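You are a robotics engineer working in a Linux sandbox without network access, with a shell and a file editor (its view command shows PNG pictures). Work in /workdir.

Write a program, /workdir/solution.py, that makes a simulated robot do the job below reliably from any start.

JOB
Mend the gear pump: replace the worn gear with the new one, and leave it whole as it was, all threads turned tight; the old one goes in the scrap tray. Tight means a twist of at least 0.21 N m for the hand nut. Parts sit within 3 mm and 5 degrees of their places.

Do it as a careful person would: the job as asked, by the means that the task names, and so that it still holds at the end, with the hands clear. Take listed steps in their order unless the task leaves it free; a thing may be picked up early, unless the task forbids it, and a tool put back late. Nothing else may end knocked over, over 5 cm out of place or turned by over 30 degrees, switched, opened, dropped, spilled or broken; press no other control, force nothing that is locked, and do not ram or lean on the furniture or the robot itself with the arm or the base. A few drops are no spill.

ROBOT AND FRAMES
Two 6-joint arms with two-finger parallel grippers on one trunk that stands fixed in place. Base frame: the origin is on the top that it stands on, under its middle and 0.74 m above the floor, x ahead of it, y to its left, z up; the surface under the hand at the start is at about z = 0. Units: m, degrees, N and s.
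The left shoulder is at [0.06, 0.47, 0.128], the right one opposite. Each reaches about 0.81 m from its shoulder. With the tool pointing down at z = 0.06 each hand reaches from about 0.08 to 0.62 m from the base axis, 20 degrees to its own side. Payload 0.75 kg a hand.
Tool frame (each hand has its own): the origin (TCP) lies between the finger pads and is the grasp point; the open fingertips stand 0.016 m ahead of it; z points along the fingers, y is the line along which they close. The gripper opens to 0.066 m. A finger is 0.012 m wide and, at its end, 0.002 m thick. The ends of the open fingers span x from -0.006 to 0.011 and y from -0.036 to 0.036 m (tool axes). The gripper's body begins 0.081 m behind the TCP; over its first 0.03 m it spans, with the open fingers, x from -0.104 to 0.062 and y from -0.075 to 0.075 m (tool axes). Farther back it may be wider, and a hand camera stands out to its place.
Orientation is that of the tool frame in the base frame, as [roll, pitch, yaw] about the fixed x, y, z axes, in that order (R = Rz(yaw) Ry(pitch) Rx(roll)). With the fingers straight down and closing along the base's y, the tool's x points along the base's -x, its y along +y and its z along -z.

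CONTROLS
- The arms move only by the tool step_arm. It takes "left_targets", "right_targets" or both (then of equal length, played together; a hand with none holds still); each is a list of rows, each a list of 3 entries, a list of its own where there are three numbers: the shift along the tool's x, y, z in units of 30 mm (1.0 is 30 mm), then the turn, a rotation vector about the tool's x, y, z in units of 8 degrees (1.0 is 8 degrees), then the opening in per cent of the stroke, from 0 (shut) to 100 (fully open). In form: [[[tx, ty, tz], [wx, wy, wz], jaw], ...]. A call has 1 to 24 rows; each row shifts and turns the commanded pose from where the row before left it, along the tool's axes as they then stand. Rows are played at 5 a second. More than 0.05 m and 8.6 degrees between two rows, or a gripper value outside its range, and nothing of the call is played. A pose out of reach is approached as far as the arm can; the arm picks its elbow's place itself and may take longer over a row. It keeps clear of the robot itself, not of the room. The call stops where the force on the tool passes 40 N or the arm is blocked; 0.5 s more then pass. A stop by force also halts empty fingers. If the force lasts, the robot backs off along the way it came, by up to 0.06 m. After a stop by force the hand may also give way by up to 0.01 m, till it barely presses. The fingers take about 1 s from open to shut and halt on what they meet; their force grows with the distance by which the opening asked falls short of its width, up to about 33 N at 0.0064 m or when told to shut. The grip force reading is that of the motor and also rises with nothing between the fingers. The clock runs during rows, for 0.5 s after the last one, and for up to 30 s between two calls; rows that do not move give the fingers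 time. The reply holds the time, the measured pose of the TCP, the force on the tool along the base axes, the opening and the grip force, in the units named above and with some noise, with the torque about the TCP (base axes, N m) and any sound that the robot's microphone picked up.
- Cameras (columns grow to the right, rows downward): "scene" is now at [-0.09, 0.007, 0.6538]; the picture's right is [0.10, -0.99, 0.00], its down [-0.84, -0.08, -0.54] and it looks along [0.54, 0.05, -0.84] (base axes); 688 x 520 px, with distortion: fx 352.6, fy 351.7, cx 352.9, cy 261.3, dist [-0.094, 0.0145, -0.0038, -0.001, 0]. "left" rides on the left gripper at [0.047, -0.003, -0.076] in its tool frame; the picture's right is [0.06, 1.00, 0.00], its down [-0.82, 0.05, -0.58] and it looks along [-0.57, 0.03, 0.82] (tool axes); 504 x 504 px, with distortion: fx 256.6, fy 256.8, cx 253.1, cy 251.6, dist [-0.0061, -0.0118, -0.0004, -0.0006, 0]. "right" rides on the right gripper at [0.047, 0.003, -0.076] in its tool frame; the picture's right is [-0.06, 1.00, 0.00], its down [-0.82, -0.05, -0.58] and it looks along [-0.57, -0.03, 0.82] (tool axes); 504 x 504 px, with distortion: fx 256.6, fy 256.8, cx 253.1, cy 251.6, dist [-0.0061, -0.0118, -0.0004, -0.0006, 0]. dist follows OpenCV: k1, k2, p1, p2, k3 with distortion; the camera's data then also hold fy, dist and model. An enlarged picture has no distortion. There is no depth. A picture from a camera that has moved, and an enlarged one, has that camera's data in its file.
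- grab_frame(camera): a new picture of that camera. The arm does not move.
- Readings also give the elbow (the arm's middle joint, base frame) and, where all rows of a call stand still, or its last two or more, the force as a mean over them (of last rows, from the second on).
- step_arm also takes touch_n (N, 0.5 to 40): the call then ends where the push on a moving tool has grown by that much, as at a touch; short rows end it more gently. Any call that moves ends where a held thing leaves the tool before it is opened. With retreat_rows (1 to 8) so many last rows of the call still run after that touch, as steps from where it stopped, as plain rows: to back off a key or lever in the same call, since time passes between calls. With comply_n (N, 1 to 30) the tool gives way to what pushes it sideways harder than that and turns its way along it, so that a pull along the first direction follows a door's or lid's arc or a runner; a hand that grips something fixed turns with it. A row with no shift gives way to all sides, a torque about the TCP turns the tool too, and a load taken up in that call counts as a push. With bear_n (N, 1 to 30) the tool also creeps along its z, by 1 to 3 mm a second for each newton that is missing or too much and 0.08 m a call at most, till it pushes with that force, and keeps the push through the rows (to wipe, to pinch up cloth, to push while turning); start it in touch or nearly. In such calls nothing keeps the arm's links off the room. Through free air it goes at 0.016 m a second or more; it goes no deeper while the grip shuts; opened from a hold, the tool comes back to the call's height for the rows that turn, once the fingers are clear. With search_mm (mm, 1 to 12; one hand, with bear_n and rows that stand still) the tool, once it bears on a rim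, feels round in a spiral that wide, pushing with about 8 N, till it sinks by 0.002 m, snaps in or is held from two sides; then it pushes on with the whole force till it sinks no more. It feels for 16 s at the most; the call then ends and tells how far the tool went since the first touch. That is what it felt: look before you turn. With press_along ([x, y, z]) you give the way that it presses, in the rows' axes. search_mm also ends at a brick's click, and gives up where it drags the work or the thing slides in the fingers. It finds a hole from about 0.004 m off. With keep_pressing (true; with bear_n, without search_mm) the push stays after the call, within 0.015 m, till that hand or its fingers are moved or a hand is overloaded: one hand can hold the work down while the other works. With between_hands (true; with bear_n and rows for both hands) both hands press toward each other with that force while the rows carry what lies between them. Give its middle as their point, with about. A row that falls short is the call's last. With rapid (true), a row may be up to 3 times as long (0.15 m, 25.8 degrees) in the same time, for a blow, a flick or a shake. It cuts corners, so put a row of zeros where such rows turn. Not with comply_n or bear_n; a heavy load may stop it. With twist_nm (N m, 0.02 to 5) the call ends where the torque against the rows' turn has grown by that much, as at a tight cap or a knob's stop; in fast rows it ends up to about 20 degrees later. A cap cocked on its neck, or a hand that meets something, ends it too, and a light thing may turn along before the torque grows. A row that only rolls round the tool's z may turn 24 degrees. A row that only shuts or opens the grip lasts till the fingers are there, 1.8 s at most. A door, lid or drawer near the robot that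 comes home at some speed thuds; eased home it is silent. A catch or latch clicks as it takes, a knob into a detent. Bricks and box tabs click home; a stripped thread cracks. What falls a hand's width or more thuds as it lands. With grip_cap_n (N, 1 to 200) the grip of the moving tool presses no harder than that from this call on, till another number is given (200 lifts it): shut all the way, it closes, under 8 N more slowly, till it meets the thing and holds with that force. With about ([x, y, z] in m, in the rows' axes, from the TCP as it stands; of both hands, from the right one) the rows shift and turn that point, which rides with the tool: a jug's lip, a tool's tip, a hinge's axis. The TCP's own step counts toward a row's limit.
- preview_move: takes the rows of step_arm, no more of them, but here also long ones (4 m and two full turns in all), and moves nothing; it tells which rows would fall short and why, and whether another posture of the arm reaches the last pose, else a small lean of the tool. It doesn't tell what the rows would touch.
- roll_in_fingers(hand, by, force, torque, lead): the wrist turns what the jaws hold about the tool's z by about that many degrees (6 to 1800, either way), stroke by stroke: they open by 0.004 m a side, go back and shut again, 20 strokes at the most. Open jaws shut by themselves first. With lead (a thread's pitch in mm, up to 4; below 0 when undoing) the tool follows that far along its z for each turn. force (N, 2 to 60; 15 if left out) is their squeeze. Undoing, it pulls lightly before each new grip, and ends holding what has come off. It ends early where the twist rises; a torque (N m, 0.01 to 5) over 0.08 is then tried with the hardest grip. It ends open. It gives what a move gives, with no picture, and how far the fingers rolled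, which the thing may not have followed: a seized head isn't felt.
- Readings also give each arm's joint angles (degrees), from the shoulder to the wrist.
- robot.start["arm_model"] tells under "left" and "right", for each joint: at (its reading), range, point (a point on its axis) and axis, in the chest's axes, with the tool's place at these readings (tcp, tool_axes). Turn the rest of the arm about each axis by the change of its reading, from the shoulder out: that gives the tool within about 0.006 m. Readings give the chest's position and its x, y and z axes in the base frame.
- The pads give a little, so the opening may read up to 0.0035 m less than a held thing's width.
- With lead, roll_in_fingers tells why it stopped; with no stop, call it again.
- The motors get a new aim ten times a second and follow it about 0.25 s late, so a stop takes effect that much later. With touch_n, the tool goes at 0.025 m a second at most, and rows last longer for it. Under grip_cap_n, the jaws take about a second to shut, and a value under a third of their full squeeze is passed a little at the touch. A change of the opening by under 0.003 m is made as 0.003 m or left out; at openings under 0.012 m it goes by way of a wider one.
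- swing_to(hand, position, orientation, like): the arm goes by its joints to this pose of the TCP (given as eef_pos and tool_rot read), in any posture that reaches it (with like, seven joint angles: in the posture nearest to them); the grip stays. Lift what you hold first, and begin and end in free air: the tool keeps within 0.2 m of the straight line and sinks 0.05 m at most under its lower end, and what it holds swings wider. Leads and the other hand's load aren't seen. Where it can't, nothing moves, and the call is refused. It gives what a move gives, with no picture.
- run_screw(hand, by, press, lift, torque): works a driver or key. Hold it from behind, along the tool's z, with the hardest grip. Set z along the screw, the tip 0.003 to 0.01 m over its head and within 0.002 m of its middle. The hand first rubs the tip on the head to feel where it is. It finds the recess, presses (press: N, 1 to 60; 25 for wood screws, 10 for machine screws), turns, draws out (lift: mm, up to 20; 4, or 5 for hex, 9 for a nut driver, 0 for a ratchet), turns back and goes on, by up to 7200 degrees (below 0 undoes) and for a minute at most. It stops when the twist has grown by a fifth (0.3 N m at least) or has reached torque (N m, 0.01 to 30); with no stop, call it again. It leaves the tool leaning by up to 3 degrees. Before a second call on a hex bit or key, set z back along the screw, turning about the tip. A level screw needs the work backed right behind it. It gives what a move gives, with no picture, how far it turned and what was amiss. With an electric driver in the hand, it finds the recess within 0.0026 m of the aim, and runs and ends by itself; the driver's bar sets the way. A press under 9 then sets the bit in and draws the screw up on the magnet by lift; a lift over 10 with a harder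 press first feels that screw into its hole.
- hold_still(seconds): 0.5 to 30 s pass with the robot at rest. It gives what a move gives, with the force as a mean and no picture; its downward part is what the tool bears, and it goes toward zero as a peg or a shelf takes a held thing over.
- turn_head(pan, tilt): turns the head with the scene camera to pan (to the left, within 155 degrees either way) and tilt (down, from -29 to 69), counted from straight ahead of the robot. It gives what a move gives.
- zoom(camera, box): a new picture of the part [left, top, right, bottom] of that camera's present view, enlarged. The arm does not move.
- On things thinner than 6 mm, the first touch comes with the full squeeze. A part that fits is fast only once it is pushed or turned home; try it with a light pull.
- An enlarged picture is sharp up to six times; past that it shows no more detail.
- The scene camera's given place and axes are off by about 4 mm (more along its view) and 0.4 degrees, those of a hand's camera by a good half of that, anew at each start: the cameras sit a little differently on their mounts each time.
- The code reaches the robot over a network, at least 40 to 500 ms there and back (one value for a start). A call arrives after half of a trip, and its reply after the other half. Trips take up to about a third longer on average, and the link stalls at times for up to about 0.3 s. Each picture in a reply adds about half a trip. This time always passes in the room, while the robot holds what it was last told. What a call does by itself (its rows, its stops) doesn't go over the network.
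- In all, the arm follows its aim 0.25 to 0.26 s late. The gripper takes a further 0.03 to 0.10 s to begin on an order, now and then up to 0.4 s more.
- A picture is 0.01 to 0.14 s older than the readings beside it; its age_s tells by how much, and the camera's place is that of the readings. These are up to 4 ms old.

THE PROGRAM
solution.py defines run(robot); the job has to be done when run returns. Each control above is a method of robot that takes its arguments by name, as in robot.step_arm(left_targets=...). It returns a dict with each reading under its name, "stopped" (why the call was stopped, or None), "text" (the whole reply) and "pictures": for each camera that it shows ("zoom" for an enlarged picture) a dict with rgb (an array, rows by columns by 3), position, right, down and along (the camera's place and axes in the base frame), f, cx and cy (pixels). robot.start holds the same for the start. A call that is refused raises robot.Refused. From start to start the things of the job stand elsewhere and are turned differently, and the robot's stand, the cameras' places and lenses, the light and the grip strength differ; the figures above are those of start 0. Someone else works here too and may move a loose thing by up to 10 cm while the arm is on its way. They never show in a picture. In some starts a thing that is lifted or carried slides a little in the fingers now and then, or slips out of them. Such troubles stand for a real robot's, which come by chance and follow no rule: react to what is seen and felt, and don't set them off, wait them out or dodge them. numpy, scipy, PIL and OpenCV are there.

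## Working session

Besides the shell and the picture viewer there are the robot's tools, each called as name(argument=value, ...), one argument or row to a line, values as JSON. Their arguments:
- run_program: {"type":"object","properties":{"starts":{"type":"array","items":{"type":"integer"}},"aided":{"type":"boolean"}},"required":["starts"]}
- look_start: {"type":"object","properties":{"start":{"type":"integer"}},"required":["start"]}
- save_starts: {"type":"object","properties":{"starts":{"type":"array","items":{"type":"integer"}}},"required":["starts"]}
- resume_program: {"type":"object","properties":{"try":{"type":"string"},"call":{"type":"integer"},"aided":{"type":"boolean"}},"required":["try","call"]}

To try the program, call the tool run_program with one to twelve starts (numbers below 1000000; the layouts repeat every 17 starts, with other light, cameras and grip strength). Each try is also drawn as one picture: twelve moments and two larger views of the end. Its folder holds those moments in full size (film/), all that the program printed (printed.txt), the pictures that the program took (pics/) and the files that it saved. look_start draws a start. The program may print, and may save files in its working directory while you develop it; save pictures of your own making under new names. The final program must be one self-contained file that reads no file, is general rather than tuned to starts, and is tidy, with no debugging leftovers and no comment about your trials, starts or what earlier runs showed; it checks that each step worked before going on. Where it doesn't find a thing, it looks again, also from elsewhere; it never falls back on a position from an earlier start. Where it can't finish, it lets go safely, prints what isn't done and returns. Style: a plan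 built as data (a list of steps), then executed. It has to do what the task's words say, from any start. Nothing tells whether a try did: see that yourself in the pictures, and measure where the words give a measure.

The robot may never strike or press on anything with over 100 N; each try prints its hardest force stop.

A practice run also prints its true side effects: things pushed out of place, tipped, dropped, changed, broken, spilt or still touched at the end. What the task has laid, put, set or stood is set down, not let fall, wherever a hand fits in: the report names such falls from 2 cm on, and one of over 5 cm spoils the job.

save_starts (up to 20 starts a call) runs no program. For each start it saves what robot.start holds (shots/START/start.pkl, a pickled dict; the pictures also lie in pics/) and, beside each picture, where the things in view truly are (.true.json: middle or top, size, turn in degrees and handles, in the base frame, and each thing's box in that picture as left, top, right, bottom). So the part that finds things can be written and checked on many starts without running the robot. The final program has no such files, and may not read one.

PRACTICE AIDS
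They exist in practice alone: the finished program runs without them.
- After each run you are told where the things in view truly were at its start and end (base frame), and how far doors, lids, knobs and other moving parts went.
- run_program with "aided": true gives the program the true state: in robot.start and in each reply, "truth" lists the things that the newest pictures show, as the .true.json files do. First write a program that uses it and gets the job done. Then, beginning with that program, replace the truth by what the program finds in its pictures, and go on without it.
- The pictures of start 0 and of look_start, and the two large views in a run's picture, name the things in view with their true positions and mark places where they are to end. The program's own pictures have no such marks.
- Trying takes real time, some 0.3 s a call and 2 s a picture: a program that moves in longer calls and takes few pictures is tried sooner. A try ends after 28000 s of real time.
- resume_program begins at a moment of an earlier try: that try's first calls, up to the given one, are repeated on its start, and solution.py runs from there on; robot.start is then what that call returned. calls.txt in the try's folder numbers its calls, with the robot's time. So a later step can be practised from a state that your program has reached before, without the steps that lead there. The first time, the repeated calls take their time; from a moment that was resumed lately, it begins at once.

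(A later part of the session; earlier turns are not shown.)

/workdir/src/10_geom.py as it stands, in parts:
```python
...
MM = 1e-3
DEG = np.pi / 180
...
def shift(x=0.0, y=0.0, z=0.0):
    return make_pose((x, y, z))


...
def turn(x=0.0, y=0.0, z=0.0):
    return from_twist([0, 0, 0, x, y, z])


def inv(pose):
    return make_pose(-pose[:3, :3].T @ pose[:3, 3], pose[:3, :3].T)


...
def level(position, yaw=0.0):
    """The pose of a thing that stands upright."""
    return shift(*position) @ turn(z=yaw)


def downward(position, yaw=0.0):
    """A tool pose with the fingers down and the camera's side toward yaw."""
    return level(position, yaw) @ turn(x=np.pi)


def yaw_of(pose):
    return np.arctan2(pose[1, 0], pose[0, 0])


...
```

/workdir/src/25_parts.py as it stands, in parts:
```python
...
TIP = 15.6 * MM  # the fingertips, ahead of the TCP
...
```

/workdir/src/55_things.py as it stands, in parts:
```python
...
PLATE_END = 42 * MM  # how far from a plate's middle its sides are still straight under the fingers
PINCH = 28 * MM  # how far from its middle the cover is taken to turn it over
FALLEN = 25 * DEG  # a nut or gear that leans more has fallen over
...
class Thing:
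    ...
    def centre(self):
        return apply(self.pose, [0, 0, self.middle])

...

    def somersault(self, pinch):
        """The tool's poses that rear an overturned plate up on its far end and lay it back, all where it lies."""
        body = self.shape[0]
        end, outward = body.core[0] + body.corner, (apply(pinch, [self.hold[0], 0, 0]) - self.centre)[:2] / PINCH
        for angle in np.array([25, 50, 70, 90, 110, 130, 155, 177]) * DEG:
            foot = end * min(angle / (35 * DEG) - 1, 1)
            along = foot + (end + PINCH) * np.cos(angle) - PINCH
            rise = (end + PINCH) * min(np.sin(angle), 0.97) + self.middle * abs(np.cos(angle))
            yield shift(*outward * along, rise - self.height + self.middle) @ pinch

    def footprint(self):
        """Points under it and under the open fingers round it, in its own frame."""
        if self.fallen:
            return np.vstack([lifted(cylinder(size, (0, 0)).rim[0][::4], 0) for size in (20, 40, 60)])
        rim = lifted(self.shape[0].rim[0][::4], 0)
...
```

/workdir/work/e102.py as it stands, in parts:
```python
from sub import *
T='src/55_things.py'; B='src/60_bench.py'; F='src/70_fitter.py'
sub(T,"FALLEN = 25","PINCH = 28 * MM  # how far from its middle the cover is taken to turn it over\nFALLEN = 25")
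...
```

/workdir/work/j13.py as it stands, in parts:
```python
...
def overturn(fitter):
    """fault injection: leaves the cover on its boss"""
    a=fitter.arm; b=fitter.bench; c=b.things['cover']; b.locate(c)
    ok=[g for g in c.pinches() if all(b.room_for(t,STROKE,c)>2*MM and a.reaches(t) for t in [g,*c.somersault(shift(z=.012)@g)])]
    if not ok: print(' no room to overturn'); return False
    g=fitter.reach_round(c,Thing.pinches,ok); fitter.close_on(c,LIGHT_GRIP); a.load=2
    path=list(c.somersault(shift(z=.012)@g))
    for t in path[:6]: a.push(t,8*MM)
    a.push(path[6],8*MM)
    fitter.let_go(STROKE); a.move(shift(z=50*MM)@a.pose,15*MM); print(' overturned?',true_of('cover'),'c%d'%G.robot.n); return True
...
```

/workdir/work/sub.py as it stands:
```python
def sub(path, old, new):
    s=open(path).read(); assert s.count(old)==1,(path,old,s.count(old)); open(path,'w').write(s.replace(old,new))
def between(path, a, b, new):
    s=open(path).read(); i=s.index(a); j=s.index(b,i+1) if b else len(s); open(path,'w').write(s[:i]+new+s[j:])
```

```bash
cd /workdir && ls runs | tail -12; for r in runs/042_*; do echo == $r; cat $r/printed.txt | head -30; done; sed -n '/def somersault/,/def footprint/p' work/e100.py; sed -n '/def turn_over/,/def lift/p' work/e100.py | head -50
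```

```text
040_start116
040_start117
040_start118
040_start119
041_start110
041_start111
041_start114
041_start118
042_start100
042_start104
042_start111
042_start118
== runs/042_start100
 overturned? [([143.0, 224.0, 11.0], -90.0, 0)] c125
 retaken [([59.0, 178.0, 11.0], -60.0, 0)]
 overturned? [([82.0, 137.0, 11.0], -60.0, 0)] c161
 retaken [([51.0, 261.0, 11.0], -120.0, 0)]
 overturned? [([72.0, 298.0, 11.0], -120.0, 0)] c200
 retaken [([149.0, 191.0, 11.0], -90.0, 0)]
ckpts 1@12 2@49 3@87 4@109 real 507
== runs/042_start104
 overturned? [([144.0, 199.0, 11.0], -89.0, 0)] c130
 retaken [([363.0, 129.0, 11.0], -120.0, 0)]
 overturned? [([340.0, 91.0, 11.0], -120.0, 0)] c169
 retaken [([139.0, 238.0, 11.0], -90.0, 0)]
 overturned? [([139.0, 193.0, 11.0], -89.0, 0)] c208
 retaken [([364.0, 129.0, 11.0], -119.0, 0)]
ckpts 1@12 2@51 3@92 4@113 real 517
== runs/042_start111
 overturned? [([144.0, 318.0, 11.0], -91.0, 0)] c129
 retaken [([88.0, 193.0, 11.0], -90.0, 0)]
 overturned? [([85.0, 147.0, 11.0], -90.0, 0)] c167
 retaken [([349.0, 162.0, 11.0], -90.0, 0)]
 overturned? [([350.0, 203.0, 11.0], -90.0, 0)] c210
 retaken [([143.0, 274.0, 11.0], -90.0, 0)]
ckpts 1@12 2@49 3@88 4@112 real 564
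== runs/042_start118
 overturned? [([141.0, 208.0, 11.0], -90.0, 0)] c134
 retaken [([34.0, 181.0, 11.0], -89.0, 0)]
 no room to overturn
retake: stopped in row 13 (left hand): the held thing left the tool; the commanded pose is now the measured one
 retaken [([379.0, 285.0, 11.0], -90.0, 0)]
 overturned? [([381.0, 327.0, 11.0], -89.0, 0)] c217
 retaken [([142.0, 251.0, 11.0], -90.0, 0)]
ckpts 1@12 2@55 3@93 4@116 real 552
    def somersault(self, grasp):
        """The tool's poses that hang a plate up by the end at this grasp, and lay it down there on its other face."""
        pinch = shift(x=self.hold[0], z=TIP - 3.5 * MM)
        held = (grasp @ pinch)[:3, 3]
        end = self.shape[0].core[0] + self.shape[0].corner
        length, outward = end + PLATE_END, held[:2] - self.pose[:2, 3]
        floor = level((*self.pose[:2, 3], held[2] - self.height + self.middle), np.arctan2(*outward[::-1]))
        path = [(PLATE_END, 50 * MM, 0), (end - 10 * MM, length + 12 * MM, 0), (end - 20 * MM, length + 12 * MM, 40)]
        path += [(end - length * np.sin(angle * DEG), length * np.cos(angle * DEG) + self.middle, lean)
                 for angle, lean in [(20, 40), (40, 30), (60, 18), (75, 8), (87, 0)]]
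        facing = turn(z=yaw_of(grasp) - yaw_of(floor))
        return [floor @ shift(x, 0, z) @ turn(y=-lean * DEG) @ facing @ turn(x=np.pi) @ inv(pinch)
                for x, z, lean in path]

''')
# ---- bench
sub(B,'''        """How far the hand, coming down, stays from all that is known, and its body from all that may be there."""''',
'''        """How far the hand, coming down, stays from all that is known, and its body from all that may be there."""''')
sub(B,"""        return min(clearance(hand, self.solids(but, self.held) + robot), leaflet.min(), below.min())""",
"""        mat = hand[:, 2] + 10 * MM
        return min(clearance(hand, self.solids(but, self.held) + robot), leaflet.min(), below.min(), mat.min())""")
between(B,'    def is_aside(self, thing):','    def is_in_tray','''    def is_aside(self, thing):
        """Whether the thing is off the pump; a plate must also lie flat, and clear of all else."""
        under = corners_of(thing.shape, thing.pose) * [1, 1, 0]
        if thing.is_plate and (self.is_in_tray(thing) or not thing.lies_flat):
            return False
        return clearance(under, [(PUMP[:1], self.pump)]) > 0

    def holds_well(self):
        """Whether the held thing is fit to be put in place as it sits in the fingers."""
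        return not self.held.fallen and tilt_of(turn(x=np.pi) @ self.grip) < 35 * DEG

''')
sub(B,'''        """Whether it is a plate on the mat that, as seen or as felt, is harder to take at its middle than at an end."""
        if not thing.is_plate or thing.pose[2, 3] > 8 * MM:
''','''        """Whether it is a plate off the pump that, as seen or felt, is harder to take at its middle than at an end."""
        if not thing.is_plate or corners_of(thing.shape, thing.pose)[:, 2].min() > 25 * MM:
''')
sub(B,'''    def travel(self, tool):''','''    def somersault_grasps(self, cover):
        """The grasps at the ends of an overturned cover from which there is room to turn it over where it lies."""
        def works(grasp):
            path = [grasp] + cover.somersault(grasp)
            return (all(self.room_for(tool, STROKE, cover) > 2 * MM for tool in path)
                    and all(self.arm.reaches(tool) for tool in path))

        return [grasp for grasp in cover.grasps_along(PLATE_END, -PLATE_END)[::3] if cover.lies_flat and works(grasp)]

    def travel(self, tool):''')
sub(B,"raise Trouble('a thing is out of reach')","raise OutOfReach('a thing is out of reach')")
sub(B,"""            if self.arm.reaches(tool) and value_at(self.leaflet_gap, tool[None, :3, 3])[0] > 0.06:
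                self.travel(tool)
""","""            roomy = self.room_for(tool, STROKE, None) > 30 * MM and value_at(self.leaflet_gap, tool[None, :3, 3]) > 0.06
            if roomy and self.arm.reaches(tool):
                with suppress(OutOfReach):
                    self.travel(tool)
""")
sub(B,"""        places = places[(norm(places - self.arm.pivots[0, :2]) > 0.2) & (value_at(self.leaflet_gap, places) > 0.05)]
""","""        places = places[(norm(places - self.arm.pivots[0, :2]) > 0.2) & (value_at(self.leaflet_gap, places) > 0.05)]
        far = np.maximum(norm(places - self.arm.pivots[0, :2]) - 0.46, 0)
""")
sub(B,"""        distance = norm(places - self.pump[:2, 3]) + 3 * np.maximum(0.15 - inland, 0) + 0.1 * behind + 0.3 * across
""","""        distance = (norm(places - self.pump[:2, 3]) + 3 * np.maximum(0.15 - inland, 0) + 3 * far
                    + 0.1 * behind + 0.3 * across)
""")
sub(B,"for tilt in np.array(thing.rests if thing.fallen else [0]) * DEG:","for tilt in np.array(thing.rests if thing.fallen else [180 * thing.overturned]) * DEG:")
sub(B,"""        if found:
            thing.pose = thing.facing(pose, yaw_of(thing.pose)) if thing.is_plate and thing.pose is not None else pose
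        return found
""",'''        if found:
            thing.pose = thing.facing(pose, yaw_of(thing.pose)) if thing.is_plate else pose
            if thing.shape is COVER and thing is not self.held and not self.in_pump(thing):
                thing.pose = self.true_side_up(view, thing)
        return found

    def true_side_up(self, view, cover):
        """The cover's pose: it is overturned if there is room for the boss below it, and none shows on top."""
        upright = cover.face_up(cover.pose)
        boss = fit_edges(view, BOSS_TOP, inv(view.pose) @ upright, spread(0.7, 0.7, 0.5, 0.5),
                         reaches=(3, 2, 1.5), glare=0.7)
        room = corners_of(COVER, cover.flipped(upright))[:, 2].min() > -6 * MM
        return cover.flipped(upright) if room and boss.support < 0.45 else upright
''')
sub(B,"thing.pose = thing.facing(pose, yaw_of(thing.pose)) if thing.is_plate else pose","thing.pose = thing.facing(pose, yaw_of(thing.pose)) if thing.is_plate and thing.pose is not None else pose")
sub(B,"""            flipped = fit.pose @ shift(z=thing.middle) @ turn(x=np.pi) @ shift(z=-thing.middle)
            fit = fit_edges(view, thing.shape, max(fit.pose, flipped, key=ends_shown), spread(1, 1, 2, 2), others,
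                            glare=0.7, reaches=(3, 2, 1.5))
""","""            pose = max(fit.pose, thing.flipped(fit.pose), key=ends_shown)
            fit = fit_edges(view, thing.shape, pose, spread(1, 1, 2, 2), others, glare=0.7, reaches=(3, 2, 1.5))
""")
sub(B,"""            fits.append(find_shape(view, thing.shape, thing.turned(guess), thing.size / 5, spread(6, 6, 6, 8), others,
""","""            fits.append(find_shape(view, thing.shape, thing.turned(guess), slack, spread(6, 6, 6, 8), others,
""")
sub(B,"""        others, (body, *ends), fits = self.hiding(view, thing), thing.shape, []
""","""        others, (body, *ends), fits = self.hiding(view, thing), thing.shape, []
        slack = thing.size / (2.5 if thing.is_plate else 5)
""")
sub(B,"""        return self.recognise(thing, guesses, slack, spread(slack / MM, 4, 3 if thing.fallen else 1.5, 5))
""","""        return self.recognise(thing, guesses, slack, spread(slack / MM, 4, 3 if tilt_of(guesses[0]) > ASLANT else 1.5, 5))
""")
sub(B,"""        if thing.topples and tilt_of(thing.pose) > FALLEN:
            return self.inspect(thing, np.array(place))
""","""        if thing.topples and tilt_of(thing.pose) > FALLEN:
            return self.inspect(thing, np.array(place))
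        if thing.is_plate and tilt_of(thing.pose) > ASLANT and thing.centre[2] < STUD_TOP:
            self.hover_over(thing, level(thing.face_up(thing.pose)[:3, 3], yaw_of(thing.pose)))
            return self.seen_near(thing, [thing.pose], 15 * MM) or self.inspect(thing, np.array(place))
""")
sub(B,"""                if self.inspect(thing, place):
                    return True
        return False

    def locate""","""                with suppress(OutOfReach):
                    if self.inspect(thing, place):
                        return True
        return False

    def locate""")
sub('src/10_geom.py',"from dataclasses import","from contextlib import suppress\nfrom dataclasses import")
# ---- fitter
sub(F,"""OVER_BOSS = 86 * MM
""","""OVER_BOSS = 86 * MM
LIGHT_GRIP, FULL_GRIP = 12, 200  # N
""")
sub(F,"""        above = shift(z=thing.shape[0].top + 6 * MM if thing.is_plate else 30 * MM if thing.fallen else 20 * MM)
""","""        above = shift(z=30 * MM if thing.fallen else 20 * MM)
        if thing.is_plate:
            above = shift(*-first[:3, 2] * (thing.shape[0].top + 6 * MM))
""")
sub(F,"if thing.fallen or abs(arm.aim(first)[2]) > 30 * DEG:","if thing.fallen or abs(arm.aim(first)[2]) > 30 * DEG or tilt_of(inv(arm.pose) @ first) > 15 * DEG:")
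between(F,'    def close_on(self, thing):','    def let_go','''    def close_on(self, thing, force=FULL_GRIP):
        """Gives the thing's pose in the tool's frame."""
        arm, bench = self.arm, self.bench
        grip = inv(arm.pose) @ (thing.pose if thing.is_plate else thing.facing(thing.pose, yaw_of(arm.pose)))
        arm.queue_rest()
        arm.queue_jaw(0)
        arm.play(grip_cap_n=force)
        if not bench.grips(thing):
            raise Trouble('the fingers did not close on the part')
        thing.shunned.clear()
        return shift(y=-grip[1, 3] * thing.is_plate) @ grip

''')
sub(F,"""        arm.queue_jaw(min(jaw, STROKE))
        arm.play()
""","""        arm.queue_jaw(min(jaw, STROKE))
        arm.play(grip_cap_n=FULL_GRIP)
""")
sub(F,"""        grip[1, 3] = 0
""","")
sub(F,'''    def lift(self):''','''    def turn_over(self, cover):
        """Takes an overturned cover by one end, so lightly that it swings, and lays it down the right way up."""
        arm, bench = self.arm, self.bench
        self.reach_round(cover, bench.somersault_grasps)
        grasp = min(cover.side_grasps(), key=lambda tool: norm(to_twist(inv(arm.pose) @ tool)))
        self.close_on(cover, LIGHT_GRIP)
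        arm.load = cover.weight / 2
        for tool in cover.somersault(grasp):
            arm.push(tool, 8 * MM)
        self.let_go(STROKE)
        cover.pose = cover.resting((*cover.pose[:2, 3], 0), yaw_of(cover.pose))
        arm.move(shift(z=50 * MM) @ arm.pose, 15 * MM)

    def lift(self):''')
sub(F,"        if thing.is_plate and tilt_of(thing.pose) > 4 * DEG:","        if thing.is_plate and 4 * DEG < tilt_of(thing.pose) < 45 * DEG and thing.centre[2] > 50 * MM:")
between(F,'        A hemmed-in plate is first slid clear.','            self.lay_down(bench.free_spot())\n        raise','''        A hemmed-in plate is first slid clear, and an overturned cover turned over. What has fallen over, or sits badly
        in the fingers, is set down on the mat and taken anew.
        """
        bench = self.bench
        for attempt in range(6):
            if bench.held is not thing:
                bench.locate(thing)
                if unless(thing):
                    return False
                if thing.overturned and bench.somersault_grasps(thing):
                    self.turn_over(thing)
                    continue
                if attempt < 2 and bench.is_hemmed_in(thing):
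                    self.slide_clear(thing)
                    continue
                self.reach_round(thing)
                bench.grip = (self.unscrew if thing.shape is NUT and bench.is_seated(thing) else self.close_on)(thing)
                bench.held = thing
            self.lift()
            if bench.measure_grip() and bench.holds_well():
                return True
''')
sub(F,"raise Trouble('a part is still on the pump')","raise Trouble('a part is not laid aside')")
sub(F,'''    def lift(self):''','''    def turn_over(self, cover):
        """Takes an overturned cover by one end, so lightly that it swings, and lays it down the right way up."""
        arm, bench = self.arm, self.bench
        self.reach_round(cover, bench.somersault_grasps)
        grasp = min(cover.side_grasps(), key=lambda tool: norm(to_twist(inv(arm.pose) @ tool)))
        self.close_on(cover, LIGHT_GRIP)
        arm.load = cover.weight / 2
        for tool in cover.somersault(grasp):
            arm.push(tool, 8 * MM)
        self.let_go(STROKE)
        cover.pose = cover.resting((*cover.pose[:2, 3], 0), yaw_of(cover.pose))
        arm.move(shift(z=50 * MM) @ arm.pose, 15 * MM)

    def lift(self):''')
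```

```bash
cd /workdir && cat work/lg.sh; sed -n 190,215p src/40_arm.py; grep -n "reach_round\|close_on\|let_go" runs/042_start111/calls.log | head -30
```

```text
#!/bin/bash
# lg.sh RUN FROMCALL TOCALL: short log
work/brief.sh $1 $2 $3 250 | grep -v "^ > \(measure_grip\|seat_for\|travel\|locate\|take\|turn_nut\|lift\|close_on\)" | sed -E "s/ w \[[^]]*\]//; s/'touch_n'/T/; s/'twist_nm'/W/; s/ jaw [0-9.]+//; s/ t [0-9.]+//; s/recognise/rec/; s/centre //" | cut -c1-${4:-150}
        angles = self.angles_for(goal)
        if (angles < self.ranges[:, 0]).any() or (angles > self.ranges[:, 1]).any():
            raise OutOfReach('a pose is out of reach')
        return goal, angles, (angles - self.angles) @ [1, 0, 0, 0, 0, -1]

    def left_over(self, goal):
        twist = to_twist(inv(self.reading) @ goal)
        if norm(twist[:3]) > 20 * MM or norm(twist[3:]) > 6 * DEG:
            raise Trouble('the arm fell short of a pose')
        return twist

    def push(self, pose, pace=25 * MM, **options):
        """One straight move to a true pose; it may end in touch with something."""
        goal, angles, roll = self.aim(pose)
        urge = np.clip((angles - self.angles) / (0.15 * DEG), -1, 1)
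        if norm(goal[:3, 3] - self.reading[:3, 3]) > pace:
            self.queue(self.led(self.reading, self.angles, urge))
        self.queue(self.led(goal, angles, urge), pace, roll)
        return self.play(**options)

    def move(self, pose, pace=25 * MM, **options):
        """One straight move through free air. What is left over refines the leads."""
        goal, angles, _ = self.aim(pose)
        urge = np.clip((angles - self.angles) / (0.15 * DEG), -1, 1)
        if not self.push(pose, pace, **options):
            raise Trouble('the hand met something')
51:  > reach_round
140:  > let_go
171:  > reach_round
264:  > let_go
295:  > reach_round
312:  > close_on
341:  > let_go
368:  > reach_round
380:  > close_on
397:  > let_go
426:  > reach_round
436:  > close_on
465:  > let_go
481:  > reach_round
495:  > close_on
512:  > let_go
543:  > reach_round
557:  > close_on
588:  > let_go
604:  > reach_round
620:  > close_on
637:  > let_go
666:  > reach_round
676:  > close_on
705:  > let_go
```

```bash
cd /workdir && sed -n 420,480p runs/042_start111/calls.log | cut -c1-220; ls runs/042_start111 | head -30; ls runs/042_start111/film; grep -n "SWING" runs/041_start114/calls.log | head -30 | cut -c1-200
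```

```text
  > outlines [ 43.86 117.8    0.  ]
  > identify first fit 39
    fit 39 COVER sup 1.00 n 207 [ 43.47 116.8   -0.08] yaw -0.6 tilt [ 0.3  -0.16]  off [-2.35 -0.03 -0.08  0.16  0.3  -0.14]
    fit 40 BOSS_TOP sup 0.93 n 71 [ 43.23 116.24  -0.78] yaw -0.7 tilt [ 0.09 -0.25]  off [-0.23 -0.56 -0.71  0.09 -0.21 -0.05]
    recognise cover True sup 1.00 tilt 0 centre [ 43.53 116.77  10.42]
        TRUE pump cover [ 46. 116.  11.] yaw -181.0 tilt 0 [0.0, 0.021]
  > reach_round
135 step_arm {'touch_n': 25} rows 5 d [37.51 -6.46 89.36] w [0.7  1.04 1.67] jaw 66.0
      t 316.9 (372) F [ 0.3 -1.3  7.4] M [0.27 0.17 0.09] open 65.9 grip 0.0 q5 -27.0 tip [ 40.04 117.47  17.73] yaw -0.7 tilt [0.41 0.11]
136 zoom {'camera': 'left', 'box': [103, 0, 441, 338]}
    fit 41 COVER sup 1.00 n 263 [ 42.5  117.89   0.11] yaw -0.6 tilt [ 0.28 -0.08]  off [-0.99  1.08  0.18 -0.08 -0.02 -0.03]
    fit 42 BOSS_TOP sup 0.96 n 73 [ 42.68 117.33  -0.15] yaw -0.6 tilt [-0.03 -0.15]  off [ 0.19 -0.56 -0.26  0.07 -0.3   0.01]
    recognise cover True sup 1.00 tilt 0 centre [ 42.55 117.88  10.61]
        TRUE pump cover [ 46. 116.  11.] yaw -181.0 tilt 0 [0.0, 0.021]
137 step_arm {'touch_n': 25} rows 5 d [-2.05 -3.84 15.04] w [ 0.26 -0.22 -0.27] jaw 66.0
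      t 319.9 (375) F [-1.7 -0.3  7.5] M [0.3  0.09 0.  ] open 65.9 grip 0.0 q5 -27.0 tip [ 38.95 118.35   2.55] yaw -0.6 tilt [0.17 0.29]
  > close_on
138 step_arm {'grip_cap_n': 200} rows 3 d [-3.02  2.42 -4.4 ] w [-0.29 -0.75  0.12] jaw 0.0
      t 321.8 (377) F [ 2.7 -1.8 -2.7] M [-0.25 -0.08  0.02] open 53.8 grip 31.7 q5 -27.7 tip [ 39.61 117.75   2.26] yaw -0.8 tilt [0.06 0.38]
  > lift
139 step_arm  rows 4 d [ -4.5    5.23 -26.02] w [-0.87 -1.34 -0.19] jaw 0.0
      t 323.5 (379) F [  0.1  -2.8 -15.9] M [-0.28 -0.23 -0.02] open 53.8 grip 31.8 q5 -28.4 tip [ 38.7  116.33  23.53] yaw -1.0 tilt [-0.45  0.23]
  > measure_grip
140 zoom {'camera': 'left', 'box': [96, 0, 449, 352]}
    fit 43 COVER sup 1.00 n 237 [ 41.68 116.68  21.76] yaw -0.9 tilt [ 0.76 -0.13]  off [-0.57  0.39  0.7   0.09 -0.14  0.09]
    recognise cover True sup 1.00 tilt 1 centre [ 41.82 116.65  32.26]
        TRUE pump cover [ 45. 116.  32.] yaw -181.0 tilt 1 [0.021, 0.043]
  > free_spot
141 zoom {'camera': 'scene', 'box': [114, 159, 578, 510]}
  > lay_down
  > travel
142 step_arm  rows 15 d [-126.88  -55.44   -4.02] w [ 1.11  0.09 -0.24] jaw 0.0
      t 329.3 (387) F [-0.2 -1.6  1.8] M [ 0.26 -0.1  -0.04] open 53.8 grip 31.9 q5 -5.4 tip [-89.51 172.16  36.94] yaw -0.7 tilt [-0.63  0.22]
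  > measure_grip
143 zoom {'camera': 'left', 'box': [95, 0, 449, 353]}
    fit 44 COVER sup 0.99 n 236 [-86.29 172.12  34.32] yaw -0.6 tilt [0.97 0.06]  off [-0.37  0.12 -0.49 -0.06 -0.06 -0.04]
    recognise cover True sup 0.99 tilt 1 centre [-86.12 172.13  44.82]
        TRUE pump cover [-82. 173.  44.] yaw -180.0 tilt 1 [0.033, 0.055]
144 step_arm  rows 5 d [ 3.87 -1.86 21.99] w [ 0.36  1.   -0.16] jaw 0.0
      t 332.1 (391) F [ 0.4 -1.3  1.7] M [0.32 0.05 0.03] open 53.8 grip 32.2 q5 -5.0 tip [-86.23 172.44  14.99] yaw -0.2 tilt [0.29 0.31]
145 step_arm {'touch_n': 8} rows 12 d [ 0.81 -1.28 24.58] w [0.33 0.05 0.82] jaw 0.0
      t 334.8 (394) F [-1.7  1.5 -3. ] M [-0.49 -0.09 -0.06] open 53.8 grip 32.1 q5 -5.8 tip [-86.31 172.28   2.95] yaw -0.8 tilt [-0.03  0.43]
      STOP stopped in row 9 (left hand): the force on the tool changed by as much as was asked; the commanded pose now lies on the row's line, as far along as the tool got
146 swing_to {'hand': 'left', 'position': [0.08572832652878143, 0.17673820649724764, 0.026247078705652894], 'like': [85.9, 1.8, 0.0, 131.9, -1.9, 45.5, -5.8], 'orientation': [178.40696692156635, 2.363527766274903, 86.907
      t 336.1 (396) F [-0.8 -2.8 -2.5] M [ 0.53 -0.09 -0.02] open 53.8 grip 32.0 q5 -5.8 tip [-86.41 172.18   2.95] yaw -0.8 tilt [-0.03  0.43]
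  > let_go
147 step_arm {'grip_cap_n': 200} rows 3 d [ 2.6  -0.3   2.72] w [0.08 0.62 0.01] jaw 66.0
      t 337.9 (397) F [-0.1 -3.   1.2] M [0.33 0.09 0.05] open 65.9 grip 0.0 q5 -5.8 tip [-86.68 171.99   2.95] yaw -0.7 tilt [-0.12  0.35]
148 step_arm  rows 5 d [ -5.02   3.62 -55.53] w [-0.63 -1.1  -0.68] jaw 66.0
      t 339.9 (399) F [ -1.1  -1.1 -10. ] M [-0.28 -0.11 -0.03] open 65.9 grip 0.1 q5 -5.7 tip [-86.51 171.17  50.59] yaw -0.6 tilt [-0.34  0.33]
149 grab_frame {'camera': 'left'}
PRINT  retaken [([88.0, 193.0, 11.0], -90.0, 0)]
  > locate
  > travel
150 step_arm  rows 5 d [ 3.25 -0.82 -3.28] w [-0.17  1.13  0.23] jaw 66.0
      t 342.6 (401) F [ 1.  -1.  -9.4] M [-0.35  0.06  0.01] open 65.9 grip 0.0 q5 -5.1 tip [-83.43 171.82  54.48] yaw -0.6 tilt [0.88 0.05]
151 zoom {'camera': 'left', 'box': [77, 0, 440, 363]}
    fit 45 COVER sup 1.00 n 263 [-83.01 171.96   0.61] yaw -0.6 tilt [ 0.45 -0.08]  off [-0.26 -0.06  0.61  0.07  0.45  0.08]
    fit 46 BOSS_TOP sup 0.96 n 73 [-82.81 171.39   0.28] yaw -0.5 tilt [ 0.12 -0.15]  off [ 0.21 -0.57 -0.32  0.08 -0.33  0.06]
    recognise cover True sup 1.00 tilt 0 centre [-82.93 171.95  11.11]
        TRUE pump cover [-79. 172.  11.] yaw -180.0 tilt 0 [0.0, 0.021]
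calls.log
calls.txt
ckpt_01.pkl
ckpt_02.pkl
ckpt_03.pkl
ckpt_04.pkl
film
film.png
fit_0001.jpg
fit_0002.jpg
fit_0003.jpg
fit_0004.jpg
fit_0005.jpg
fit_0006.jpg
fit_0007.jpg
fit_0008.jpg
fit_0009.jpg
fit_0010.jpg
fit_0011.jpg
fit_0012.jpg
fit_0013.jpg
fit_0014.jpg
fit_0015.jpg
fit_0016.jpg
fit_0017.jpg
fit_0018.jpg
fit_0019.jpg
fit_0020.jpg
fit_0021.jpg
fit_0022.jpg
00_0s.png
01_27s.png
02_60s.png
03_84s.png
04_114s.png
05_145s.png
06_183s.png
07_228s.png
08_287s.png
09_338s.png
10_418s.png
11_498s.png
517:   SWING [([0.321, 0.145, 0.023], 155)]
521:   SWING [([0.319, 0.103, 0.059], 97)]
525:   SWING [([0.321, 0.11, 0.057], 91)]
529:   SWING [([0.322, 0.116, 0.058], 86)]
533:   SWING [([0.322, 0.135, 0.057], 67)]
537:   SWING [([0.322, 0.145, 0.042], 36)]
541:   SWING [([0.322, 0.152, 0.028], 19)]
545:   SWING [([0.322, 0.153, 0.016], 6)]
```

```bash
cd /workdir && sed -n 376,410p runs/042_start111/calls.log | cut -c1-200; cat runs/041_start11{0,4,8,1}/printed.txt | cut -c1-200; sed -n 505,550p runs/041_start114/calls.log | cut -c1-200
```

```text
117 step_arm  rows 1 d [-0.48  4.41 -2.32] w [-0.4  -0.34  0.26] jaw 66.0
      t 279.8 (332) F [-3.3  6.9 -2.6] M [-0.32 -0.09  0.1 ] open 65.9 grip 0.1 q5 -18.8 tip [-31.69 117.29  17.69] yaw -0.3 tilt [-0.17 -0.17]
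118 step_arm {'touch_n': 25} rows 5 d [ 4.84 -6.01 20.33] w [0.84 1.06 0.14] jaw 66.0
      t 281.9 (333) F [ 1.9 -0.1  6.8] M [0.32 0.14 0.03] open 65.9 grip 0.0 q5 -18.5 tip [-32.16 118.54   1.31] yaw -0.2 tilt [0.17 0.03]
  > close_on
119 step_arm {'grip_cap_n': 14} rows 3 d [-3.92  2.09 -4.76] w [-0.5  -0.91 -0.33] jaw 0.0
      t 284.2 (335) F [ 1.3 -4.1 -0.2] M [ 0.13  0.04 -0.06] open 53.8 grip 12.9 q5 -18.6 tip [-32.07 118.27   1.12] yaw -0.4 tilt [ 0.17 -0.08]
120 step_arm  rows 8 d [-37.9    2.81 -43.09] w [-0.53 -1.61 -0.42] jaw 0.0
      t 286.7 (339) F [  0.8   0.4 -13.4] M [-0.35 -0.17 -0.07] open 54.1 grip 13.2 q5 -17.1 tip [-64.5  117.84  38.22] yaw -0.4 tilt [-0.15  0.26]
121 step_arm  rows 6 d [-18.     2.48 -28.08] w [-0.41  0.05 -0.01] jaw 0.0
      t 288.8 (341) F [  1.    0.1 -14.1] M [-0.47 -0.05 -0.01] open 54.1 grip 12.8 q5 -15.9 tip [-82.7  117.88  64.81] yaw -0.8 tilt [-0.14  0.  ]
122 step_arm  rows 3 d [ -7.06   0.34 -13.42] w [ 0.05 -0.04 -0.18] jaw 0.0
      t 290.4 (343) F [  1.1  -0.2 -13.7] M [-0.4  -0.15 -0.06] open 54.1 grip 12.9 q5 -15.1 tip [-89.48 118.66  77.79] yaw -0.5 tilt [0.08 0.06]
123 step_arm  rows 5 d [34.32  0.97  2.6 ] w [0.15 0.75 0.24] jaw 0.0
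      t 292.4 (346) F [  3.5 -13.4  -7.3] M [-0.42 -0.2  -0.03] open 53.8 grip 13.2 q5 -17.1 tip [-61.16 117.06  80.57] yaw -0.5 tilt [0.1  0.09]
124 step_arm  rows 5 d [28.72  0.29  0.85] w [-0.18 -0.05  0.02] jaw 0.0
      t 294.4 (348) F [  3.  -13.4  -4.9] M [0.19 0.05 0.05] open 53.8 grip 12.5 q5 -19.2 tip [-31.58 117.02  79.57] yaw -0.5 tilt [ 0.01 -0.01]
125 step_arm  rows 5 d [25.77 -1.   13.28] w [0.05 0.1  0.06] jaw 0.0
      t 296.3 (350) F [  2.4 -11.4   0.4] M [0.29 0.24 0.09] open 54.1 grip 13.2 q5 -21.3 tip [ -8.05 117.06  68.91] yaw -0.3 tilt [-0.77 -0.16]
126 step_arm  rows 6 d [23.99 -1.91 32.05] w [0.39 1.14 0.4 ] jaw 0.0
      t 298.5 (353) F [ 1.1 -6.6  0. ] M [0.36 0.16 0.1 ] open 54.1 grip 12.9 q5 -24.2 tip [ 15.9  116.17  39.03] yaw -0.6 tilt [-0.23  0.01]
  > let_go
127 step_arm {'grip_cap_n': 200} rows 3 d [-2.12  0.92 -2.67] w [ 0.08 -0.41 -0.09] jaw 66.0
      t 300.2 (355) F [-0.3 -1.5 -5.6] M [-0.27 -0.17 -0.02] open 65.9 grip 0.0 q5 -24.9 tip [ 16.26 115.16  39.06] yaw -0.5 tilt [-0.25  0.22]
128 step_arm  rows 5 d [ -1.87   5.68 -55.59] w [-0.62 -0.88 -0.7 ] jaw 66.0
      t 302.2 (356) F [-0.6 -1.9 -7.7] M [-0.26 -0.12  0.08] open 65.9 grip 0.0 q5 -25.0 tip [ 15.63 114.06  91.75] yaw -0.4 tilt [-0.56  0.08]
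129 grab_frame {'camera': 'left'}
PRINT  overturned? [([144.0, 318.0, 11.0], -91.0, 0)] c129
  > take
  > locate
  > travel
130 step_arm  rows 7 d [-19.27  -5.84  34.08] w [0.54 1.09 0.39] jaw 66.0
      t 305.4 (359) F [-0.5 -0.4  6.5] M [0.28 0.2  0.03] open 65.9 grip 0.1 q5 -22.4 tip [ -5.57 116.69  67.52] yaw -0.8 tilt [-1.01 -0.05]
131 zoom {'camera': 'left', 'box': [83, 0, 430, 347]}
    fit 38 COVER sup 0.38 n 101 [  9.78 117.3    1.  ] yaw -0.6 tilt [-0.05  0.04]  off [ 9.9  -0.43  1.   -0.04 -0.05 -0.21]
 overturned? [([139.0, 273.0, 18.0], 90.0, 161)] c134
  turned [([138.0, 262.0, 11.0], -90.0, 0)] c161
 retaken [([379.0, 206.0, 11.0], -90.0, 0)]
 overturned? [([376.0, 201.0, 11.0], 90.0, 180)] c203
  turned [([375.0, 197.0, 11.0], -89.0, 0)] c230
retake: stopped in row 6 (left hand): the held thing left the tool; the commanded pose is now the measured one
 retaken [([141.0, 278.0, 11.0], -90.0, 0)]
ckpts 1@12 2@51 3@88 4@109 real 479
 no room to overturn
 retaken [([321.0, 147.0, 11.0], -90.0, 0)]
 overturned? [([321.0, 147.0, 16.0], 90.0, 165)] c153
  turned [([322.0, 154.0, 11.0], -91.0, 0)] c183
 retaken [([80.0, 267.0, 11.0], -121.0, 0)]
ckpts 1@12 2@49 3@88 4@110 real 427
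 overturned? [([140.0, 252.0, 11.0], 91.0, 180)] c139
  turned [([137.0, 249.0, 11.0], -88.0, 0)] c165
retake: stopped in row 5 (left hand): the held thing left the tool; the commanded pose is now the measured one
 retaken [([146.0, 104.0, 11.0], -60.0, 0)]
 injection trouble stopped in row 5 (left hand): the held thing left the tool; the commanded pose is now the measured one
retake: stopped in row 6 (left hand): the held thing left the tool; the commanded pose is now the measured one
retake: stopped in row 9 (left hand): the held thing left the tool; the commanded pose is now the measured one
retake: stopped in row 7 (left hand): the held thing left the tool; the commanded pose is now the measured one
retake: stopped in row 7 (left hand): the held thing left the tool; the commanded pose is now the measured one
retake: stopped in row 7 (left hand): the held thing left the tool; the commanded pose is now the measured one
  turned [([48.0, 207.0, 11.0], -55.0, 0)] c362
 retaken [([139.0, 62.0, 11.0], -30.0, 0)]
ckpts 1@12 2@54 3@92 4@116 real 808
 overturned? [([141.0, 269.0, 18.0], 90.0, 161)] c131
retake: stopped in row 1 (left hand): the held thing left the tool; the commanded pose is now the measured one
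 retaken [([93.0, 183.0, 11.0], -60.0, 0)]
 overturned? [([94.0, 171.0, 11.0], 120.0, 180)] c195
retake: stopped in row 6 (left hand): the held thing left the tool; the commanded pose is now the measured one
  turned [([351.0, 164.0, 11.0], 90.0, 0)] c260
 retaken [([143.0, 276.0, 11.0], -90.0, 0)]
ckpts 1@12 2@49 3@86 4@108 real 647
161 step_arm {'touch_n': 25} rows 4 d [ 1.7   1.71 14.54] w [-0.24  0.15  0.56] jaw 66.0
      t 290.7 (365) F [ 2.3 -3.5  5.6] M [0.39 0.22 0.01] open 65.8 grip 0.0 q5 -34.0 tip [-116.04 -113.77   13.99] yaw -0.7 tilt [ 0.07 -0.2 ]
162 step_arm  rows 2 d [ -0.94  -0.48 -12.7 ] w [-0.36 -0.98 -0.48] jaw 66.0
      t 291.7 (366) F [  8.2 -12.4  -3. ] M [-0.04 -0.15  0.  ] open 65.8 grip 0.1 q5 -34.2 tip [-115.11 -111.36   11.96] yaw -0.7 tilt [0.16 0.29]
163 step_arm  rows 1 d [-2.69  3.58 -4.18] w [-0.66 -0.4  -0.08] jaw 66.0
      t 292.5 (367) F [-2.4  2.4 -8. ] M [-0.4  -0.16 -0.06] open 65.8 grip 0.0 q5 -33.8 tip [-114.21 -112.16   12.5 ] yaw -0.5 tilt [0.37 0.11]
  > close_on
164 step_arm {'grip_cap_n': 12} rows 3 d [ 2.7  -2.62  9.73] w [0.71 0.95 0.2 ] jaw 0.0
      t 294.5 (368) F [ 6.2 -7.9  2.8] M [0.42 0.22 0.05] open 53.9 grip 10.5 q5 -33.8 tip [-114.31 -112.34   12.89] yaw -0.5 tilt [0.37 0.12]
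165 step_arm  rows 6 d [ -3.19   3.99 -47.57] w [-0.88 -1.41 -0.23] jaw 0.0
      t 296.3 (370) F [  0.2   1.1 -12.1] M [-0.41 -0.41  0.  ] open 53.9 grip 10.9 q5 -34.0 tip [-114.3  -111.71   42.32] yaw -0.7 tilt [0.8  0.51]
166 grab_frame {'camera': 'left'}
   SWING [([0.321, 0.145, 0.023], 155)]
167 step_arm  rows 10 d [ -2.62   1.25 -61.28] w [-0.11  0.06 -0.64] jaw 0.0
      t 299.1 (374) F [  1.4  -0.5 -13.9] M [-0.35 -0.32 -0.09] open 53.9 grip 10.5 q5 -33.7 tip [-118.95 -110.77  101.25] yaw -0.7 tilt [0.93 0.77]
168 grab_frame {'camera': 'left'}
   SWING [([0.319, 0.103, 0.059], 97)]
169 step_arm  rows 7 d [19.7  -4.6   4.87] w [  2.02 -39.05   1.  ] jaw 0.0
      t 301.2 (378) F [ 12.2 -11.5  -7. ] M [ 0.22  0.26 -0.3 ] open 53.9 grip 10.2 q5 -77.7 tip [-110.18 -112.84  107.4 ] yaw -1.4 tilt [-36.     0.37]
170 grab_frame {'camera': 'left'}
   SWING [([0.321, 0.11, 0.057], 91)]
171 step_arm  rows 3 d [19.3  -0.63  2.4 ] w [0.14 0.08 0.05] jaw 0.0
      t 302.6 (380) F [10.8 -8.2  2.6] M [ 0.16  0.33 -0.33] open 53.9 grip 9.6 q5 -82.8 tip [ -99.58 -113.67  106.41] yaw -1.6 tilt [-37.36  -0.59]
172 grab_frame {'camera': 'left'}
   SWING [([0.322, 0.116, 0.058], 86)]
173 step_arm  rows 6 d [36.34  0.94  5.29] w [ 1.01 11.02 -0.73] jaw 0.0
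      t 304.5 (383) F [-8.   8.1  3.2] M [-0.24 -0.17  0.22] open 53.9 grip 10.0 q5 -71.1 tip [ -68.59 -114.38   87.46] yaw -0.4 tilt [-29.22  -0.39]
174 grab_frame {'camera': 'left'}
   SWING [([0.322, 0.135, 0.057], 67)]
175 step_arm  rows 6 d [26.49  0.23 15.68] w [-0.53 12.    0.26] jaw 0.0
      t 306.5 (386) F [-8.8 11.  -2.5] M [-0.37 -0.44  0.17] open 53.9 grip 10.4 q5 -58.6 tip [ -44.4  -113.84   56.24] yaw -0.3 tilt [-17.91  -0.05]
176 grab_frame {'camera': 'left'}
   SWING [([0.322, 0.145, 0.042], 36)]
177 step_arm  rows 5 d [12.14  1.21 20.71] w [-0.6   9.89  0.  ] jaw 0.0
      t 308.2 (389) F [-9.3 11.8 -3.1] M [-0.43 -0.28  0.06] open 53.9 grip 10.3 q5 -48.9 tip [ -33.35 -113.36   29.67] yaw -0.5 tilt [-8.16 -0.06]
178 grab_frame {'camera': 'left'}
   SWING [([0.322, 0.152, 0.028], 19)]
179 step_arm  rows 4 d [ 2.25  0.54 19.91] w [-0.44  7.83  0.02] jaw 0.0
      t 309.8 (392) F [-8.6 11.5 -2.6] M [-0.46 -0.23 -0.02] open 53.9 grip 10.2 q5 -41.5 tip [ -30.73 -113.05    8.67] yaw -0.6 tilt [-0.03  0.02]
180 grab_frame {'camera': 'left'}
   SWING [([0.322, 0.153, 0.016], 6)]
  > let_go
181 step_arm {'grip_cap_n': 200} rows 3 d [ 2.57  0.08 -2.94] w [-0.43 -0.38  0.07] jaw 66.0
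      t 311.3 (394) F [ 4.6 -4.4  0.7] M [0.32 0.32 0.02] open 66.1 grip 0.0 q5 -41.2 tip [ -30.85 -113.5     8.53] yaw -0.7 tilt [ 0.07 -0.27]
182 step_arm  rows 5 d [ -0.18   4.52 -57.82] w [-0.87 -0.47 -0.27] jaw 66.0
      t 312.9 (395) F [-0.1  1.8 -9.6] M [-0.35 -0.28 -0.03] open 66.1 grip 0.1 q5 -41.3 tip [ -30.28 -113.09   57.03] yaw -0.8 tilt [ 0.41 -0.11]
```

```bash
cd /workdir && cat work/sub.py && cat > work/e103.py <<'EOF'
from sub import sub, between
T='src/55_things.py'
sub(T,"PINCH = 28 * MM","PINCH = 30 * MM")
between(T,'    def somersault(self, pinch):','    def footprint','''    def somersault(self, pinch):
        """The tool's poses that hang a plate up, swing it past upright and lay it back in its place, other face up."""
        hinge = shift(x=self.hold[0], z=TIP - 3.5 * MM)
        held = (pinch @ hinge)[:3, 3]
        end, outward = self.shape[0].core[0] + self.shape[0].corner, held[:2] - self.centre[:2]
        floor = level((*self.centre[:2], held[2] - self.height + self.middle), np.arctan2(outward[1], outward[0]))
        length = end + PINCH
        path = [(PINCH, 50 * MM, 0), (end - 10 * MM, length + 12 * MM, 0), (end - 20 * MM, length + 12 * MM, 40)]
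        path += [(end - length * np.sin(angle * DEG), length * np.cos(angle * DEG) + self.middle, lean)
                 for angle, lean in [(20, 40), (40, 30), (60, 18), (75, 8), (87, 0)]]
        facing = downward((0, 0, 0), yaw_of(pinch) - yaw_of(floor))
        return [floor @ shift(x, 0, z) @ turn(y=-lean * DEG) @ facing @ inv(hinge) for x, z, lean in path]

''')
EOF
cd /workdir && work/py work/e103.py && sed -i 's/for t in path\[:6\]: a.push(t,8\*MM)/for t in path[:6]: a.push(t,8*MM)/' work/j13.py && ./mk j13 && awk 'length>120' src/*.py; cat runs/042_start111/printed.txt | tail -1; cat runs/042_start100/printed.txt | tail -1
```

```text
def sub(path, old, new):
    s=open(path).read(); assert s.count(old)==1,(path,old,s.count(old)); open(path,'w').write(s.replace(old,new))
def between(path, a, b, new):
    s=open(path).read(); i=s.index(a); j=s.index(b,i+1) if b else len(s); open(path,'w').write(s[:i]+new+s[j:])
2129 solution.py
ckpts 1@12 2@49 3@88 4@112 real 564
ckpts 1@12 2@49 3@87 4@109 real 507
```

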